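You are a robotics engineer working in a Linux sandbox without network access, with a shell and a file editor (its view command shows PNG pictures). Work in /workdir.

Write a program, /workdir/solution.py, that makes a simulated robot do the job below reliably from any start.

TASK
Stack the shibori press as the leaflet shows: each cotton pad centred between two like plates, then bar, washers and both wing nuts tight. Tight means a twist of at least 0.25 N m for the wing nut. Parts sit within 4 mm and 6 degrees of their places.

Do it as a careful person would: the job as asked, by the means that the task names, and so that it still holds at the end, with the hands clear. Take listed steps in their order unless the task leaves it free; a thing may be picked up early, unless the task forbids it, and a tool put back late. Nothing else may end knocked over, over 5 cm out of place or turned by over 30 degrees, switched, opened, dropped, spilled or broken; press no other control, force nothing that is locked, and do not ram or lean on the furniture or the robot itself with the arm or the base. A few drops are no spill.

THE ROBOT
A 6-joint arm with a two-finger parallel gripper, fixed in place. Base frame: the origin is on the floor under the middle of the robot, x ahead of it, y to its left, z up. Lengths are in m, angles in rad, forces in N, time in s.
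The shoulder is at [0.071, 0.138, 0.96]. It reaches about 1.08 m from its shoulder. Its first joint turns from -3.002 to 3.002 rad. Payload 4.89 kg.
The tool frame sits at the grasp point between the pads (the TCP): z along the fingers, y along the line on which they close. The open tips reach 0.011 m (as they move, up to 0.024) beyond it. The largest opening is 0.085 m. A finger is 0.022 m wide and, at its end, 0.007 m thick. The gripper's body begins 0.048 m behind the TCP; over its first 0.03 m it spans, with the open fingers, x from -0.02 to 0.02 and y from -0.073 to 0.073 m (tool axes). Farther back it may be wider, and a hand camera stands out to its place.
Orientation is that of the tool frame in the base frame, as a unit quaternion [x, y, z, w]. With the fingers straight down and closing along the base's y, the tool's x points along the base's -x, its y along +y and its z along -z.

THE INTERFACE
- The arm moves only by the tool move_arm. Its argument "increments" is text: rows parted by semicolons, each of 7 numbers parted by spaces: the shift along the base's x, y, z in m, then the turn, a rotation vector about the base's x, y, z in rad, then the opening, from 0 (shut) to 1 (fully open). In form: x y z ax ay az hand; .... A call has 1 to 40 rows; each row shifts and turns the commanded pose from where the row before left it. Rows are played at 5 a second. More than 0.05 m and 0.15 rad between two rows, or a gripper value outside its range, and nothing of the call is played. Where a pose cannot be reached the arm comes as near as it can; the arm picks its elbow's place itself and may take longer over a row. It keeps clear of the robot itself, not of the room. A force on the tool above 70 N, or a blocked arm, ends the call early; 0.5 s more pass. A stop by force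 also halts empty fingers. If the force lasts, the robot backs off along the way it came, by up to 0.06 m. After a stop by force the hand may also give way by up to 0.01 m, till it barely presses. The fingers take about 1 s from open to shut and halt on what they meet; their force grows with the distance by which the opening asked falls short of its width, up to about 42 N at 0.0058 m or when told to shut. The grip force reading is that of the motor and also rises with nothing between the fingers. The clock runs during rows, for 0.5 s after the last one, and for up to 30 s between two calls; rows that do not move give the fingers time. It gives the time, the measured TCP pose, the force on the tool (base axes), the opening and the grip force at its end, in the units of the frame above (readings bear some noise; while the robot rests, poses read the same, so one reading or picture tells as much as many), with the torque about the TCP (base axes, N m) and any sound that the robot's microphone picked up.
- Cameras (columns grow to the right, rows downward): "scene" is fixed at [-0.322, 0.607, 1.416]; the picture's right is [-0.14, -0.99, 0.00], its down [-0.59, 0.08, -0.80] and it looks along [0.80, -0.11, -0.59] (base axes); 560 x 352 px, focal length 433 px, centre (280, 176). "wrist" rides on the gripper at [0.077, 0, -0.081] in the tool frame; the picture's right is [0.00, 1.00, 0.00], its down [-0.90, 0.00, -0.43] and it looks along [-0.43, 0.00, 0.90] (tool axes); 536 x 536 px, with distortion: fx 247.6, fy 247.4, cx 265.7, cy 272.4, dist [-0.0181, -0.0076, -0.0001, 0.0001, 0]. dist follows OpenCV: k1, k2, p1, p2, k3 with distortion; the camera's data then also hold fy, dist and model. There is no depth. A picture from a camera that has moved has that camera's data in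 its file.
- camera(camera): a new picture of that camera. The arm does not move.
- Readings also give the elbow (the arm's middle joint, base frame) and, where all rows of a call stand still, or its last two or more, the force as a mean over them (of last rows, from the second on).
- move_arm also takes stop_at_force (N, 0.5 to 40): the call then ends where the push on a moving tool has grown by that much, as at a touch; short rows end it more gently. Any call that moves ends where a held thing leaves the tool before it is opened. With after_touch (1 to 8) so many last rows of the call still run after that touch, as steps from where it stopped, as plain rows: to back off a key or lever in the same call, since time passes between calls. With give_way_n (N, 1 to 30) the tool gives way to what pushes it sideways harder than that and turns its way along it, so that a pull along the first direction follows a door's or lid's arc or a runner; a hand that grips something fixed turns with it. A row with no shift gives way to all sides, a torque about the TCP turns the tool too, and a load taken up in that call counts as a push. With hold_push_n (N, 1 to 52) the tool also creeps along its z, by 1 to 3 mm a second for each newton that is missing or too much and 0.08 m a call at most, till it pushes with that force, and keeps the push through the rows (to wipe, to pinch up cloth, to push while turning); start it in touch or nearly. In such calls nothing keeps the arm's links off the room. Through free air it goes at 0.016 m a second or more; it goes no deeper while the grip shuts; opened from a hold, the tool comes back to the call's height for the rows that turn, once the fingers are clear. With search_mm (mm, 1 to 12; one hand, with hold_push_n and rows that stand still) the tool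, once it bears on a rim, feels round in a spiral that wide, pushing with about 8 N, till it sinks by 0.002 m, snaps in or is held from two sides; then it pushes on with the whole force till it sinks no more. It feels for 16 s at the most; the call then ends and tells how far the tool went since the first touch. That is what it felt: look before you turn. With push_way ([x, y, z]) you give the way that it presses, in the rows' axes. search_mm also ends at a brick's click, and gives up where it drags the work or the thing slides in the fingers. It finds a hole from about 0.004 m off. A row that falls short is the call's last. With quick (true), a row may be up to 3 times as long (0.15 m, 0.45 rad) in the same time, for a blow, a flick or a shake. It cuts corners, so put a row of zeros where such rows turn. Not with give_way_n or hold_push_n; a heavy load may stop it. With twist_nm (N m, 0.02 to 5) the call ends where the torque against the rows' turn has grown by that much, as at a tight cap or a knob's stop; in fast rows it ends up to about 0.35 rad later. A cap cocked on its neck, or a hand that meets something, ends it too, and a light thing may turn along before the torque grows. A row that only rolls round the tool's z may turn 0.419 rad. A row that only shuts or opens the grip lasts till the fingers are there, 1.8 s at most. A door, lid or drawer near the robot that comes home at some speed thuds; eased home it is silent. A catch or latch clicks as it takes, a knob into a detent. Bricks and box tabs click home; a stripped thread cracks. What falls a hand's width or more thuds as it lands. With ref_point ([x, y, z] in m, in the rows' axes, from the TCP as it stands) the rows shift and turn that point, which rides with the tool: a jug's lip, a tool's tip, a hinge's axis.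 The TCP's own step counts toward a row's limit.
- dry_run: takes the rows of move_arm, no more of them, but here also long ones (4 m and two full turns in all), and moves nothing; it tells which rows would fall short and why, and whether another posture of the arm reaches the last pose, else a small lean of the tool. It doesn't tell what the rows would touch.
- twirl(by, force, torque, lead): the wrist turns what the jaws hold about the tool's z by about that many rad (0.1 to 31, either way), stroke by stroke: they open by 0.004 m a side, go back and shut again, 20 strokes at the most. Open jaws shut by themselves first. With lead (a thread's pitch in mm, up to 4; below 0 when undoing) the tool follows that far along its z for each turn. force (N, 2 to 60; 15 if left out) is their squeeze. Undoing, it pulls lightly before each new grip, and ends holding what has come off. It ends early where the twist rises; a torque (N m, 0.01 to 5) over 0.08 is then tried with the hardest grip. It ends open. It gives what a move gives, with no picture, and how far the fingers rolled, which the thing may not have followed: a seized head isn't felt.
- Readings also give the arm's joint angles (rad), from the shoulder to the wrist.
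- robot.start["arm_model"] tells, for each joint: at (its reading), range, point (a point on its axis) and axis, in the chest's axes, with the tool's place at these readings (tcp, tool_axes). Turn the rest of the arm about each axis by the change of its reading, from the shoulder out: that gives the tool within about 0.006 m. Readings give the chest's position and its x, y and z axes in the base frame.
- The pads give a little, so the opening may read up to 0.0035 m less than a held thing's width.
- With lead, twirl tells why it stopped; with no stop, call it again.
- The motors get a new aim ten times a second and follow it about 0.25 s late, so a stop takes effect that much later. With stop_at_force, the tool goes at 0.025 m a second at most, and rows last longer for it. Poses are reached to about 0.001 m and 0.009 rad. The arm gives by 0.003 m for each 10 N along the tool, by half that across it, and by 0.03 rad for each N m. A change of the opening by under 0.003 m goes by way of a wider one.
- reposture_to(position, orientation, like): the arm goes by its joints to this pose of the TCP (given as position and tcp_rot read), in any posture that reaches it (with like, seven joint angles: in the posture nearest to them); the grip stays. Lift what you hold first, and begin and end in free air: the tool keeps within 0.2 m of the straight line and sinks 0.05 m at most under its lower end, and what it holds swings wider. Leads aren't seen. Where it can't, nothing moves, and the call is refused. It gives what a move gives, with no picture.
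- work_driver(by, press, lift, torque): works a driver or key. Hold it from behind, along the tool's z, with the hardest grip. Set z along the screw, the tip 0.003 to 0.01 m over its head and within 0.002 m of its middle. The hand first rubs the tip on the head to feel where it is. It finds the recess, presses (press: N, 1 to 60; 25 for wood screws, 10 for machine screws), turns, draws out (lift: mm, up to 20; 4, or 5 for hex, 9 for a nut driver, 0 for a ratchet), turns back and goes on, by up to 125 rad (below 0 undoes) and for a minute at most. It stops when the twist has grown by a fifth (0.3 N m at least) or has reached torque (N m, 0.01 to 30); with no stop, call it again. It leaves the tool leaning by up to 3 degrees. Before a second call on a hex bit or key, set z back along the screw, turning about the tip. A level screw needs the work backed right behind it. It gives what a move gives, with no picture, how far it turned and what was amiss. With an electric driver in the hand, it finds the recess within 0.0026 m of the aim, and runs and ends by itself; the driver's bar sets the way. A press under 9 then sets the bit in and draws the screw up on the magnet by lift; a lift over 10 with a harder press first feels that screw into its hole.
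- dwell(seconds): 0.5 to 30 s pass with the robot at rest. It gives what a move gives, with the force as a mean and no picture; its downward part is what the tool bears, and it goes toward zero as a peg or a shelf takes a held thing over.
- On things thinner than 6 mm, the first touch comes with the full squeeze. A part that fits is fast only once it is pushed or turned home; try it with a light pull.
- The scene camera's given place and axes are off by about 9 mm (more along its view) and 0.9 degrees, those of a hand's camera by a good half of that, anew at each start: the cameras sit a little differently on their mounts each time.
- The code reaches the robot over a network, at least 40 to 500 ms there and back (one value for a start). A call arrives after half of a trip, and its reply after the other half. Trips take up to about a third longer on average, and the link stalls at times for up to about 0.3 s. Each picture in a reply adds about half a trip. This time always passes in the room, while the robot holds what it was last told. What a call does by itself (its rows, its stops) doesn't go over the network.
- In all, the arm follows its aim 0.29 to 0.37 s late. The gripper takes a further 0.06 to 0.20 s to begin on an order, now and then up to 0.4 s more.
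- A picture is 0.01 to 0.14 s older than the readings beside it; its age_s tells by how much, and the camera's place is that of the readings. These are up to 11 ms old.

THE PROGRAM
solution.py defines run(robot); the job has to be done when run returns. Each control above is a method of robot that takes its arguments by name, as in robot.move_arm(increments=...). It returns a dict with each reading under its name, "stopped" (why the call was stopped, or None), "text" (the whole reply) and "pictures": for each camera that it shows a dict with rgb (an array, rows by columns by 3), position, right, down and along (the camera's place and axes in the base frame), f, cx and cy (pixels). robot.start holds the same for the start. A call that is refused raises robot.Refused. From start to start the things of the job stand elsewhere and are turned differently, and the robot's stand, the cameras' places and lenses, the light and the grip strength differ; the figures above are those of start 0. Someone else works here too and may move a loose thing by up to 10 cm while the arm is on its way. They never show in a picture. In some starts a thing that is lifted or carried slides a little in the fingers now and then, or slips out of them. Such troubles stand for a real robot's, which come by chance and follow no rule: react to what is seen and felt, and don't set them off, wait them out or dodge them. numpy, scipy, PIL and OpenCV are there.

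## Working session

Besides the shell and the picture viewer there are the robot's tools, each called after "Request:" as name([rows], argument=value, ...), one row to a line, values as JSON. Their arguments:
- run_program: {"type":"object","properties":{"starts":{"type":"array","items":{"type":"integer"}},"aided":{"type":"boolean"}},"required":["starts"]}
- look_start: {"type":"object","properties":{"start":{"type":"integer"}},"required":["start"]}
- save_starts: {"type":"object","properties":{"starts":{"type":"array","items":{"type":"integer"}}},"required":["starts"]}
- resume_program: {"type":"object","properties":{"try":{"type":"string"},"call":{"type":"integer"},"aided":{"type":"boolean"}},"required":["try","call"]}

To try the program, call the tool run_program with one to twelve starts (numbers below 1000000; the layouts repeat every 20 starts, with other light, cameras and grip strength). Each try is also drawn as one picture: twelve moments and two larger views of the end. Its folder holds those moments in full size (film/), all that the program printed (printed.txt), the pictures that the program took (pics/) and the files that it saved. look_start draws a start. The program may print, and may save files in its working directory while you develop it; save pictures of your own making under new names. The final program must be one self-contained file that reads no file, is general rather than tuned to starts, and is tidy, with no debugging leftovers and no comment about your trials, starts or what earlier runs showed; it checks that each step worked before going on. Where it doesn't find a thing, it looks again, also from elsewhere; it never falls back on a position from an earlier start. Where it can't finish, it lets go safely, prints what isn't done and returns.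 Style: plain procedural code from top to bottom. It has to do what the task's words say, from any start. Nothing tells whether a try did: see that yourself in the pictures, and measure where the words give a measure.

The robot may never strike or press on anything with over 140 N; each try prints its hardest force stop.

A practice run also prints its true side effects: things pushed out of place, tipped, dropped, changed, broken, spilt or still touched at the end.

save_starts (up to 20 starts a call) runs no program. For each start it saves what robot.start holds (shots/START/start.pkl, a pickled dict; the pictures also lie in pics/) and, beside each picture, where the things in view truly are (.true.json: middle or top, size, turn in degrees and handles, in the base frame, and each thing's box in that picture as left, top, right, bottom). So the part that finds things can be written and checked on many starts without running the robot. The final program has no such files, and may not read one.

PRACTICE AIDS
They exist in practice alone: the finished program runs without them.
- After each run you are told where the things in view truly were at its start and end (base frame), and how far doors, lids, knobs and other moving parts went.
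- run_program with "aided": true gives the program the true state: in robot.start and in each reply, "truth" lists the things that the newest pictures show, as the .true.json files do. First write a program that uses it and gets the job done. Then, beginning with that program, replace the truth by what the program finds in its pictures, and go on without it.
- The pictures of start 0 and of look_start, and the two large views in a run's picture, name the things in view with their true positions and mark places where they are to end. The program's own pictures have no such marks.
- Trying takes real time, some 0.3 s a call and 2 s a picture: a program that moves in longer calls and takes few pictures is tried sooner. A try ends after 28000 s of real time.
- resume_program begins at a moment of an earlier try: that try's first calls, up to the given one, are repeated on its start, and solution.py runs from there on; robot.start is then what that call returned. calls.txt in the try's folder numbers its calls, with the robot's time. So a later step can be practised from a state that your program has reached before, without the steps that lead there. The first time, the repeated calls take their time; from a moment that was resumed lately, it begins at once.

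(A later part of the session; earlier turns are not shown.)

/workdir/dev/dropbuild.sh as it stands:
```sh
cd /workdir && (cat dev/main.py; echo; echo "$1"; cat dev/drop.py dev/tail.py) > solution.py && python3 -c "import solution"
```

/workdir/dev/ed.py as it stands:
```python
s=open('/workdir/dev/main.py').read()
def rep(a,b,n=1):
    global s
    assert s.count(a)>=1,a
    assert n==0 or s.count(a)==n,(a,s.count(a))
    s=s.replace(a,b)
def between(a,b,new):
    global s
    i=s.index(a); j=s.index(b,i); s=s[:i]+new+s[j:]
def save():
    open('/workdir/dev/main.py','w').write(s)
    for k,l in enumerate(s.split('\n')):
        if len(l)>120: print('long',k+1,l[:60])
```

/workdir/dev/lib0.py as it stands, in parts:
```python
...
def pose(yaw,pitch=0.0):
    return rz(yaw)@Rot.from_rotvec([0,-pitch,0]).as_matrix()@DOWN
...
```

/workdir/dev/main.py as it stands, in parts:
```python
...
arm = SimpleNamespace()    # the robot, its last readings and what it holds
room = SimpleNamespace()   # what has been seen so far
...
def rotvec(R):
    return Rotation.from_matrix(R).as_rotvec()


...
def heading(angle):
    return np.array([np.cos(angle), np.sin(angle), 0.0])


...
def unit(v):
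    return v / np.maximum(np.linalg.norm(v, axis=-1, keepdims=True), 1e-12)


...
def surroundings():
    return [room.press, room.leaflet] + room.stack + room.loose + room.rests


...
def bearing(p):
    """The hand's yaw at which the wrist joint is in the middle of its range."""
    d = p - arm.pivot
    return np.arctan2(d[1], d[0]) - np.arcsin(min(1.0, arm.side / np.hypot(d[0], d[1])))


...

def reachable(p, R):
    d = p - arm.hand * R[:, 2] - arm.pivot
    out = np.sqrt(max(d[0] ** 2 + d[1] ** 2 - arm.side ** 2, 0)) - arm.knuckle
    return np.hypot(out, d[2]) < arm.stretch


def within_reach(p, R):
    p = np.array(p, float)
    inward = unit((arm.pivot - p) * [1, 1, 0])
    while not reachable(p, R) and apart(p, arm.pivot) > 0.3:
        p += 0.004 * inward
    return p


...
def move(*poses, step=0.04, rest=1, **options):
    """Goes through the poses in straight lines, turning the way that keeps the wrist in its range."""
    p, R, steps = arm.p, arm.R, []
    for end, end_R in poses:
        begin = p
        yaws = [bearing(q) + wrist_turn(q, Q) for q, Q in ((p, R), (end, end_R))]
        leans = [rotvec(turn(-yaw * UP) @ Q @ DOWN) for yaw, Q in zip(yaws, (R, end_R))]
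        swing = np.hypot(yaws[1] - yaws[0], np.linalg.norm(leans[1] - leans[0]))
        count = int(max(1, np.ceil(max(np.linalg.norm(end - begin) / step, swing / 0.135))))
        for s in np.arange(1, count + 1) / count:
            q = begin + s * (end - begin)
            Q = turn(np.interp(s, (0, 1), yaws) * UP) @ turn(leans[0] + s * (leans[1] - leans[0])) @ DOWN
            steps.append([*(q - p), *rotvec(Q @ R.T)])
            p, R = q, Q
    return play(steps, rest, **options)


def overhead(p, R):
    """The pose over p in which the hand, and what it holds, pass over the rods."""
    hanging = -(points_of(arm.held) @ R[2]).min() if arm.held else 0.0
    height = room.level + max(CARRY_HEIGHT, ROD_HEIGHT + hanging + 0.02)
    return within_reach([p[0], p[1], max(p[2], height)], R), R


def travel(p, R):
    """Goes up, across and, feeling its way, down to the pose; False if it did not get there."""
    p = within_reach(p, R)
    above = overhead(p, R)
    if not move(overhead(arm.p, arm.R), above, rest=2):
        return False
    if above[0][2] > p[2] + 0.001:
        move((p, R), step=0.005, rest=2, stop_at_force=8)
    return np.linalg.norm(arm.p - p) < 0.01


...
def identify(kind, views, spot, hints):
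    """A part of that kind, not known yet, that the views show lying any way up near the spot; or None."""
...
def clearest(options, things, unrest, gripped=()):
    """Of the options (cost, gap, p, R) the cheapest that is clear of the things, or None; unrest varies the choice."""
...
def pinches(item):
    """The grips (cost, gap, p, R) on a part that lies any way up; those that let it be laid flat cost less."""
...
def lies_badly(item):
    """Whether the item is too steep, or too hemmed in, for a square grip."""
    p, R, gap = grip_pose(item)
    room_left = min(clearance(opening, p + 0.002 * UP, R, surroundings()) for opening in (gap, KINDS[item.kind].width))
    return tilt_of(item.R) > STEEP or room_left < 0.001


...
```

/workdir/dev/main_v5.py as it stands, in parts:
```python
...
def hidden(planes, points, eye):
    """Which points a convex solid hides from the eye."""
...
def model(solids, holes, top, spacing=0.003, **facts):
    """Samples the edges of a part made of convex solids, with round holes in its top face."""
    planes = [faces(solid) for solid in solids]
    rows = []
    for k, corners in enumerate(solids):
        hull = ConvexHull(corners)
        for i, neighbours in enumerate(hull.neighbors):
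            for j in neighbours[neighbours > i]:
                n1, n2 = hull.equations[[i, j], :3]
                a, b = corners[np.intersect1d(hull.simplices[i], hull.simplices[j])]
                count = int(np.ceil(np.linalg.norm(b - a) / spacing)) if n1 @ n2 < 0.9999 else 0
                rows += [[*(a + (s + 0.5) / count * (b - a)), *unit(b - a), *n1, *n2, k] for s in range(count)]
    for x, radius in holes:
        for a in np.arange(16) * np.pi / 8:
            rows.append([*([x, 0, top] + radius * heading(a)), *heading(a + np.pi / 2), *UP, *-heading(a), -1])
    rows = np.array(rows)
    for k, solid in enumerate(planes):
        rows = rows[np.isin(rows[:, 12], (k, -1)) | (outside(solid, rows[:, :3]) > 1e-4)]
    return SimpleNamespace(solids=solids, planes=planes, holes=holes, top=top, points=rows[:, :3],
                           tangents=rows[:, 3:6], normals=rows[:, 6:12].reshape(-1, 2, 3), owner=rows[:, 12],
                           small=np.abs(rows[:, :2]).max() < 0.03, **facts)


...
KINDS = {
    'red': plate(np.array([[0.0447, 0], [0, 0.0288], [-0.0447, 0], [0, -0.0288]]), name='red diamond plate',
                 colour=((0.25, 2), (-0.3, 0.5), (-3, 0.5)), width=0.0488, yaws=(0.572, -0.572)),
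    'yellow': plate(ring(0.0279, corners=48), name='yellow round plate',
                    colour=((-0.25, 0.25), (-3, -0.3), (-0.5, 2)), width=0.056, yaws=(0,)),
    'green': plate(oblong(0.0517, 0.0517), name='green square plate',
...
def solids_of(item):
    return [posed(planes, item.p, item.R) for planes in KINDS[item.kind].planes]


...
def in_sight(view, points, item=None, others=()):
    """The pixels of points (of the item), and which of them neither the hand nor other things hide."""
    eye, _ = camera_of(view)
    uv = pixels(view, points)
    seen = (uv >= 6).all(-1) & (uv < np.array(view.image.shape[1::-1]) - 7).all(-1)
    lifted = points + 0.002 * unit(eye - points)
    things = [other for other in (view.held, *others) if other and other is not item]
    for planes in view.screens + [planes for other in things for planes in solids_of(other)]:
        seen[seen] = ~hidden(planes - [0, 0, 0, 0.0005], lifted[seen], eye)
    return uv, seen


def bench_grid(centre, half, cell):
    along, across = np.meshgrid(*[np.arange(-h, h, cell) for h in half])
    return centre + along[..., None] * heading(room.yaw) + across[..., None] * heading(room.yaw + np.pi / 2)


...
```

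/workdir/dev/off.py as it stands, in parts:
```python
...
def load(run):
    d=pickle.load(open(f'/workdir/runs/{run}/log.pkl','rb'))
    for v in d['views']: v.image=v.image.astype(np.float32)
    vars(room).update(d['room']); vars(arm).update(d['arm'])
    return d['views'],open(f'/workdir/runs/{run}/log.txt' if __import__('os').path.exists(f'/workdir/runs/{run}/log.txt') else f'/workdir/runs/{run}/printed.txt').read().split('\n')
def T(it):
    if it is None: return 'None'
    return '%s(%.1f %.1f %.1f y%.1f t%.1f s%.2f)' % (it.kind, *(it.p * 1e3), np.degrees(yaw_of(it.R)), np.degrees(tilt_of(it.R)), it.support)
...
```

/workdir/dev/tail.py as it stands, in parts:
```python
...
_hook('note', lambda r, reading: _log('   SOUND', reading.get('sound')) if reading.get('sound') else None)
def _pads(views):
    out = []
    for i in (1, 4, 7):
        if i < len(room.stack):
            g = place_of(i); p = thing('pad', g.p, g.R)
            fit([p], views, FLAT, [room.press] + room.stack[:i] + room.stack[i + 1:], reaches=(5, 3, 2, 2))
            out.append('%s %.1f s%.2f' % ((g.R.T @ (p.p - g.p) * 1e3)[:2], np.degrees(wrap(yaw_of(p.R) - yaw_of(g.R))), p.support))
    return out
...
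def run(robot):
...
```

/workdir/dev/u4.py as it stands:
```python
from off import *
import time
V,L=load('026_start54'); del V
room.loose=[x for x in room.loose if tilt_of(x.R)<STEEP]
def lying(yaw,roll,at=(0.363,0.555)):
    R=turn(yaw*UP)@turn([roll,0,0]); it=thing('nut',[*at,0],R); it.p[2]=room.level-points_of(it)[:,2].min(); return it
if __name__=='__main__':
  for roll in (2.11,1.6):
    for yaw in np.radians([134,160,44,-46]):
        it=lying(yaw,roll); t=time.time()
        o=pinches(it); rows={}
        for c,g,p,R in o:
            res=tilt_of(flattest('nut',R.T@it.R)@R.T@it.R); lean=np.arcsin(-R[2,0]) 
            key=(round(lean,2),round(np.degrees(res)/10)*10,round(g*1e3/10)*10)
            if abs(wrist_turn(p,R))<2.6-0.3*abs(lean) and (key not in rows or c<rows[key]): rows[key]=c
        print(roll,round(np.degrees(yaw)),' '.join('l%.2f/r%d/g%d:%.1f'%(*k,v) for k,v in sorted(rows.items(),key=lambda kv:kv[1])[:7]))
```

Request:
run_program(starts=[58], aided=true)

```text
start 58: the program ran to its end; ended at 10 s after 5 calls; force stops 0; side effects: none; picture: runs/028_start58/film.png
truly, at the start (base frame, m): press base middle [0.514, 0.465, 0.824], turned -45.0 degrees; red diamond plate middle [0.324, 0.585, 0.762], turned -45.0 degrees; pleated cotton pad middle [0.661, 0.091, 0.756], turned -135.0 degrees; red diamond plate middle [0.56, 0.2, 0.762], turned -45.0 degrees; yellow round plate middle [0.398, 0.659, 0.762], turned -45.0 degrees; pleated cotton pad middle [0.744, 0.174, 0.756], turned -135.0 degrees; yellow round plate middle [0.709, 0.348, 0.762], turned -45.0 degrees; green square plate middle [0.249, 0.511, 0.762], turned -45.0 degrees; pleated cotton pad middle [0.828, 0.258, 0.756], turned -135.0 degrees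; green square plate middle [0.635, 0.274, 0.762], turned -45.0 degrees; clamp bar middle [0.412, 0.362, 0.756], turned -45.0 degrees; steel washer middle [0.143, 0.61, 0.759], turned 135.0 degrees; steel washer middle [0.193, 0.659, 0.759], turned 135.0 degrees; wing nut middle [0.246, 0.712, 0.759], turned 135.0 degrees; wing nut middle [0.295, 0.762, 0.759], turned 135.0 degrees; press board middle [0.484, 0.435, 0.751], turned -45.0 degrees
truly, at the end (base frame, m): press base middle [0.514, 0.465, 0.824], turned -45.0 degrees; red diamond plate middle [0.324, 0.585, 0.762], turned -45.0 degrees; pleated cotton pad middle [0.661, 0.091, 0.756], turned -135.0 degrees; red diamond plate middle [0.56, 0.2, 0.762], turned -45.0 degrees; yellow round plate middle [0.398, 0.659, 0.762], turned -45.0 degrees; pleated cotton pad middle [0.744, 0.174, 0.756], turned -135.0 degrees; yellow round plate middle [0.709, 0.348, 0.762], turned -45.0 degrees; green square plate middle [0.249, 0.511, 0.762], turned -45.0 degrees; pleated cotton pad middle [0.828, 0.258, 0.756], turned -135.0 degrees; green square plate middle [0.635, 0.274, 0.762], turned -45.0 degrees; clamp bar middle [0.412, 0.362, 0.756], turned -45.0 degrees; steel washer middle [0.143, 0.61, 0.759], turned 135.0 degrees; steel washer middle [0.193, 0.659, 0.759], turned 135.0 degrees; wing nut middle [0.246, 0.712, 0.759], turned 135.0 degrees; wing nut middle [0.295, 0.762, 0.759], turned 135.0 degrees; shibori press leaflet middle [0.675, 0.648, 0.873], turned -45.0 degrees
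: [0.166, 0.052, 0.008], 'yaw': -45.0, 'tilt': 0, 'foot_top_z': [0.758, 0.766]}, {'name': 'pleated cotton pad', 'centre': [0.828, 0.258, 0.756], 'size': [0.1, 0.056, 0.014], 'yaw': -135.0, 'tilt': 0, 'foot_top_z': [0.749, 0.763]}, {'name': 'green square plate', 'centre': [0.635, 0.274, 0.762], 'size': [0.166, 0.052, 0.008], 'yaw': -45.0, 'tilt': 0, 'foot_top_z': [0.758, 0.766]}, {'name': 'clamp bar', 'centre': [0.412, 0.362, 0.756], 'size': [0.18, 0.036, 0.014], 'yaw': -45.0, 'tilt': 0, 'foot_top_z': [0.749, 0.763]}, {'name': 'steel washer', 'centre': [0.143, 0.61, 0.759], 'size': [0.024, 0.024, 0.003], 'yaw': 135.0, 'tilt': 0, 'foot_top_z': [0.758, 0.761]}, {'name': 'steel washer', 'centre': [0.193, 0.659, 0.759], 'size': [0.024, 0.024, 0.003], 'yaw': 135.0, 'tilt': 0, 'foot_top_z': [0.758, 0.761]}, {'name': 'wing nut', 'centre': [0.246, 0.712, 0.759], 'size': [0.039, 0.016, 0.02], 'yaw': 135.0, 'tilt': 0, 'foot_top_z': [0.749, 0.769]}, {'name': 'wing nut', 'centre': [0.295, 0.762, 0.759], 'size': [0.039, 0.016, 0.02], 'yaw': 135.0, 'tilt': 0, 'foot_top_z': [0.749, 0.769]}, {'name': 'shibori press leaflet', 'centre': [0.675, 0.648, 0.873], 'size': [0.42, 0.193, 0.265], 'yaw': -45.0, 'tilt': 0, 'foot_top_z': [0.74, 1.005]}]}
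would fall short: row 2, 3 (row 2: joint 3 at its end (1 is at the shoulder); short by 0.01 m and 0.0 rad; no clear posture reaches the last pose from here; it does with the tool turned by [0.471, -0.052, -0.209] rad about the base axes)
clock: 8.1
position: [0.4185, 0.672, 0.9028]
tcp_rot: [-0.349, 0.893, -0.104, -0.263]
contact_force: [1.1, 0.0, 0.1]
moment: [-0.02, 0.02, 0.01]
finger_gap: 0.0545
grip_force: 0.0
joint angles: [0.88, 1.307, 0.0, 0.031, 0.771, 1.499, 0.115]
elbow: [0.3192, 0.3205, 1.0665]
out of reach, approached as far as the arm can: row 1 (row 1: joint 3 at its end (1 is at the shoulder); short by 0.011 m and 0.0 rad)
joints allow a turn about the tool's z of: [2.793, -3.142]
chest position: [0.0, -0.0, 0.9599]
chest axes: [[1.0, 0.0, 0.0], [0.0, 1.0, 0.0], [0.0, 0.0, 1.0]]
clock: 10.1
position: [0.4172, 0.6717, 0.9541]
tcp_rot: [-0.376, 0.927, 0.001, 0.0]
contact_force: [-0.2, 0.1, 0.4]
moment: [0.0, 0.02, 0.0]
finger_gap: 0.0545
grip_force: 0.0
joint angles: [0.904, 0.682, 0.0, 1.131, 1.815, 1.569, 0.133]
elbow: [0.2192, 0.2141, 1.2906]
joints allow a turn about the tool's z of: [2.793, -3.142]
chest position: [-0.0001, -0.0001, 0.9599]
chest axes: [[1.0, 0.0, 0.0001], [0.0, 1.0, 0.0001], [-0.0001, -0.0001, 1.0]]
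```

```bash
cd /workdir; sed -E "s/truth: .*//; s/'truth': .*//" runs/028_start58/printed.txt | cut -c1-900 | head -34; python3 - <<'E'
import pickle
d=pickle.load(open('/workdir/shots/0/start.pkl','rb')); print(list(d))
E
grep -o "'[a-z_ A-Z']*':" runs/028_start58/printed.txt | sort | uniq -c | sort -rn | awk '{$1="";printf "%s",$0}'
```

```text
[0.06   0.     0.9599] ['arm_model', 'chest axes', 'chest position', 'clock', 'contact_force', 'elbow', 'finger_gap', 'grip_force', 'joint angles', 'moment', 'pictures', 'position', 'stopped', 'tcp_rot', 'text', 'truth']
clock: 3.6
position: [0.4113, 0.6613, 0.9552]
tcp_rot: [-0.342, 0.897, -0.1, -0.262]
contact_force: [-0.3, 0.1, 0.1]
moment: [0.01, 0.0, -0.01]
finger_gap: 0.0545
grip_force: 0.1
joint angles: [0.876, 1.248, 0.0, 0.019, 0.703, 1.492, 0.126]
elbow: [0.3151, 0.3147, 1.0927]
out of reach, approached as far as the arm can: row 10 (row 10: joint 3 at its end (1 is at the shoulder); short by 0.018 m and 0.052 rad)
joints allow a turn about the tool's z of: [2.793, -3.142]
chest position: [0.0, -0.0, 0.9599]
chest axes: [[1.0, 0.0, 0.0], [0.0, 1.0, 0.0], [0.0, 0.0, 1.0]]
clock: 7.1
position: [0.4185, 0.6731, 0.8937]
tcp_rot: [-0.349, 0.893, -0.104, -0.263]
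contact_force: [0.4, -0.3, -0.4]
moment: [0.01, 0.02, 0.01]
finger_gap: 0.0545
grip_force: 0.0
joint angles: [0.881, 1.29, 0.0, 0.094, 0.813, 1.499, 0.115]
elbow: [0.3144, 0.3203, 1.0774]
out of reach, approached as far as the arm can: row 14 (row 14: joint 3 at its end (1 is at the shoulder); short by 0.006 m and 0.0 rad)
joints allow a turn about the tool's z of: [2.793, -3.142]
chest position: [0.0, -0.0, 0.9599]
chest axes: [[1.0, 0.0, 0.0], [0.0, 1.0, 0.0], [0.0, 0.0, 1.0]]
{'stopped': None, 'clock': 7.1, 'position': [0.4185, 0.6731, 0.8937], 'tcp_rot': [-0.349, 0.893, -0.104, -0.263], 'contact_force': [0.4, -0.3, -0.4], 'moment': [0.01, 0.02, 0.01], 'finger_gap': 0.0545, 'grip_force': 0.0, 'joint angles': [0.881, 1.29, 0.0, 0.094, 0.813, 1.499, 0.115], 'elbow': [0.3144, 0.3203, 1.0774], 'out of reach, approached as far as the arm can': 'row 14 (row 14: joint 3 at its end (1 is at the shoulder); short by 0.006 m and 0.0 rad)', "joints allow a turn about the tool's z of": [2.793, -3.142], 'chest position': [0.0, -0.0, 0.9599], 'chest axes': [[1.0, 0.0, 0.0], [0.0, 1.0, 0.0], [0.0, 0.0, 1.0]], 
would fall short: row 2, 3 (row 2: joint 3 at its end (1 is at the shoulder); short by 0.01 m and 0.0 rad; no clear posture reaches the last pose from here; it does with the tool turned by [0.471, -0.052, -0.209] rad about the base axes)
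clock: 8.1
position: [0.4185, 0.672, 0.9028]
tcp_rot: [-0.349, 0.893, -0.104, -0.263]
contact_force: [1.1, 0.0, 0.1]
moment: [-0.02, 0.02, 0.01]
['stopped', 'text', 'clock', 'position', 'tcp_rot', 'contact_force', 'moment', 'finger_gap', 'grip_force', 'joint angles', 'elbow', 'chest position', 'chest axes', 'pictures', 'arm_model']
 'yaw': 'tilt': 'size': 'name': 'foot_top_z': 'centre': 'truth': 'tcp_rot': 'stopped': 'position': 'moment': 'joint angles': 'grip_force': 'finger_gap': 'elbow': 'contact_force': 'clock': 'chest position': 'chest axes':
```

```bash
cd /workdir/dev; cat > e10.py <<'E'
from ed import *
between('def reachable(p, R):','def within_reach','''def reachable(p, R):
    """Whether the upper arm and the forearm together are long enough for that pose."""
    wrist = p - arm.hand * R[:, 2]
    across = heading(bearing(wrist) + np.pi / 2)
    span = wrist - arm.knuckle * unit(np.cross(R[:, 2], across)) - arm.pivot
    return np.linalg.norm(np.cross(span, across)) < arm.stretch


''')
rep('''            steps.append([*(q - p), *rotvec(Q @ R.T)])
''','''            if swing > 0.2:
                q = within_reach(q, Q)
            rows = 1 + int(np.linalg.norm(q - p) / 0.048)
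            steps += [np.r_[q - p, rotvec(Q @ R.T)] / rows] * rows
''')
rep('''    if not move(overhead(arm.p, arm.R), above, rest=2):
''','''    if not move(overhead(arm.p, arm.R), above, rest=2) or np.linalg.norm(arm.p - above[0]) > 0.02:
''')
save()
E
python3 e10.py; sed -i "s/^def _pads(views):/_hook('note', lambda r, reading: _log('   SHORT', [v[:90] for k, v in reading.items() if 'out of reach' in k]) if any('out of reach' in k for k in reading) else None)\ndef _pads(views):/" tail.py; cat > u5.py <<'E'
from u4 import *
for p,q in (([0.4185,0.6731,0.8937],[-0.349,0.893,-0.104,-0.263]),([0.4113,0.6613,0.9552],[-0.342,0.897,-0.1,-0.262])):
    p=np.array(p);R=Rotation.from_quat(q).as_matrix()
    wrist = p - arm.hand * R[:, 2]
    across = heading(bearing(wrist) + np.pi / 2)
    span = wrist - arm.knuckle * unit(np.cross(R[:, 2], across)) - arm.pivot
    print('%.4f %.4f'%(np.linalg.norm(np.cross(span, across)),arm.stretch),arm.pivot*1e3)
import cProfile,pstats
it=lying(np.radians(134),2.11)
cProfile.run('clearest(pinches(it),surroundings(),0,[it]); lies_badly(it)','/tmp/p'); pstats.Stats('/tmp/p').sort_stats('cumtime').print_stats(12)
V,L=load('027_start54'); room.loose=[]
cProfile.run("identify('nut',V[4:8],np.array([0.2,0.39,0.75]),[])",'/tmp/p'); pstats.Stats('/tmp/p').sort_stats('cumtime').print_stats(14)
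E
python3 u5.py | cut -c1-150 | grep -v "^$"
```

```text
0.8163 0.8130 [ 59.9  -0.2 960. ]
0.8175 0.8130 [ 59.9  -0.2 960. ]
Wed Dec 23 04:52:27 2026    /tmp/p
         187659 function calls (182969 primitive calls) in 0.668 seconds
   Ordered by: cumulative time
   List reduced from 141 to 12 due to restriction <12>
   ncalls  tottime  percall  cumtime  percall filename:lineno(function)
        1    0.000    0.000    0.668    0.668 {built-in method builtins.exec}
        1    0.000    0.000    0.668    0.668 <string>:1(<module>)
       32    0.006    0.000    0.365    0.011 /workdir/dev/main.py:239(clearance)
        1    0.008    0.008    0.288    0.288 /workdir/dev/main.py:1131(pinches)
        1    0.002    0.002    0.253    0.253 /workdir/dev/main.py:1093(clearest)
     1505    0.085    0.000    0.235    0.000 /workdir/dev/main.py:110(outside)
      826    0.097    0.000    0.217    0.000 /workdir/dev/main.py:1110(pinch)
    14933    0.176    0.000    0.176    0.000 {method 'reduce' of 'numpy.ufunc' objects}
     4994    0.004    0.000    0.159    0.000 {method 'max' of 'numpy.ndarray' objects}
8162/3474    0.004    0.000    0.139    0.000 {built-in method builtins.min}
        1    0.000    0.000    0.127    0.127 /workdir/dev/main.py:1202(lies_badly)
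Wed Dec 23 04:52:51 2026    /tmp/p
         1810687 function calls (1810674 primitive calls) in 24.313 seconds
   Ordered by: cumulative time
   List reduced from 209 to 14 due to restriction <14>
   ncalls  tottime  percall  cumtime  percall filename:lineno(function)
        1    0.000    0.000   24.312   24.312 {built-in method builtins.exec}
        1    0.000    0.000   24.312   24.312 <string>:1(<module>)
        1    0.007    0.007   24.312   24.312 /workdir/dev/main.py:893(identify)
     1392    1.319    0.001   15.171    0.011 /workdir/dev/main.py:448(in_sight)
    40304    9.083    0.000   13.266    0.000 /workdir/dev/main.py:115(hidden)
        4    0.063    0.016   12.279    3.070 /workdir/dev/main.py:618(search)
       57    0.280    0.005   11.303    0.198 /workdir/dev/main.py:516(fit)
     1368    0.389    0.000    6.227    0.005 /workdir/dev/main.py:476(visible_edges)
   101341    4.841    0.000    4.841    0.000 {method 'reduce' of 'numpy.ufunc' objects}
     1357    1.370    0.001    4.103    0.003 /workdir/dev/main.py:495(edge_offsets)
    41702    0.039    0.000    2.148    0.000 {method 'min' of 'numpy.ndarray' objects}
    41784    0.044    0.000    2.126    0.000 {method 'max' of 'numpy.ndarray' objects}
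```

```bash
cd /workdir/dev; cat > e11.py <<'E'
from ed import *
between('''    lifted = points + 0.002 * unit(eye - points)''','def bench_grid','''    rays = unit(points - eye)
    lifted = points - 0.002 * rays
    for planes in view.screens:
        seen[seen] = ~hidden(planes - [0, 0, 0, 0.0005], lifted[seen], eye)
    for other in [other for other in (view.held, *others) if other and other is not item]:
        offset = other.p - eye
        near = seen & ((rays @ offset) ** 2 > offset @ offset - KINDS[other.kind].radius ** 2)
        for planes in solids_of(other) if near.any() else ():
            seen[near] &= ~hidden(planes - [0, 0, 0, 0.0005], lifted[near], eye)
    return uv, seen


''')
rep('''                           small=np.abs(rows[:, :2]).max() < 0.03, **facts)''','''                           radius=np.linalg.norm(np.vstack(solids), axis=1).max() + 0.002,
                           small=np.abs(rows[:, :2]).max() < 0.03, **facts)''')
save()
E
python3 e11.py; cat > u5.py <<'E'
from off import *
import main_v5 as O, time
V,L=load('027_start54'); room.loose=[]
vars(O.room).update(vars(room)); vars(O.arm).update(vars(arm))
g=bench_grid(room.press.p,(0.3,0.2),0.003); known=[room.press,room.leaflet]+room.stack
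for v in V[:8]:
    t=time.time(); a=in_sight(v,g,None,known)[1]; t1=time.time(); b=O.in_sight(v,g,None,known)[1]; print(a.sum(),(a!=b).sum(),'%.2f %.2f'%(t1-t,time.time()-t1))
t=time.time(); print(T(identify('nut',V[4:8],np.array([0.2,0.39,0.75]),[])),time.time()-t)
E
python3 u5.py
```

```text
6126 0 0.05 0.09
9199 0 0.06 0.23
9358 0 0.07 0.19
7272 0 0.06 0.15
9417 0 0.07 0.21
9124 0 0.05 0.19
8683 0 0.06 0.18
6823 0 0.05 0.15
nut(217.8 409.1 759.0 y141.6 t110.3 s0.56) 11.452495813369751
```

```bash
cd /workdir; sh dev/dropbuild.sh "_DROPS={}; _RANDOM=6; _SEED=2; _SPAN=(0.0,1.0)
def run_down(*a): pass
def tighten_both(): pass"; grep -n "_RANDOM=6" -A3 solution.py; cat > dev/chk.py <<'E'
"""Summary of the logs of a batch."""
import sys,glob,re
for f in sorted(glob.glob(f'/workdir/runs/{sys.argv[1]}_*')):
    try: L=open(f+'/log.txt').read().split('\n')
    except OSError: print(f,'no log'); continue
    P=open(f+'/printed.txt').read().split('\n')
    keys=['DROPPED','PICK FAILED','PLACE FAILED','CLOSE FAILED','SHORT','PRESS MOVED','AGAIN','shift_aside','drag','take_off','NOT ENTERED','HELD NOT','STOP','SOUND']
    print(f.split('_')[-1],L[-2][:6],{k:n for k in keys if (n:=sum(k in l for l in L))},P[0][:90])
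E
```

```text
1560:_DROPS={}; _RANDOM=6; _SEED=2; _SPAN=(0.0,1.0)
1561-def run_down(*a): pass
1562-def tighten_both(): pass
1563-
```

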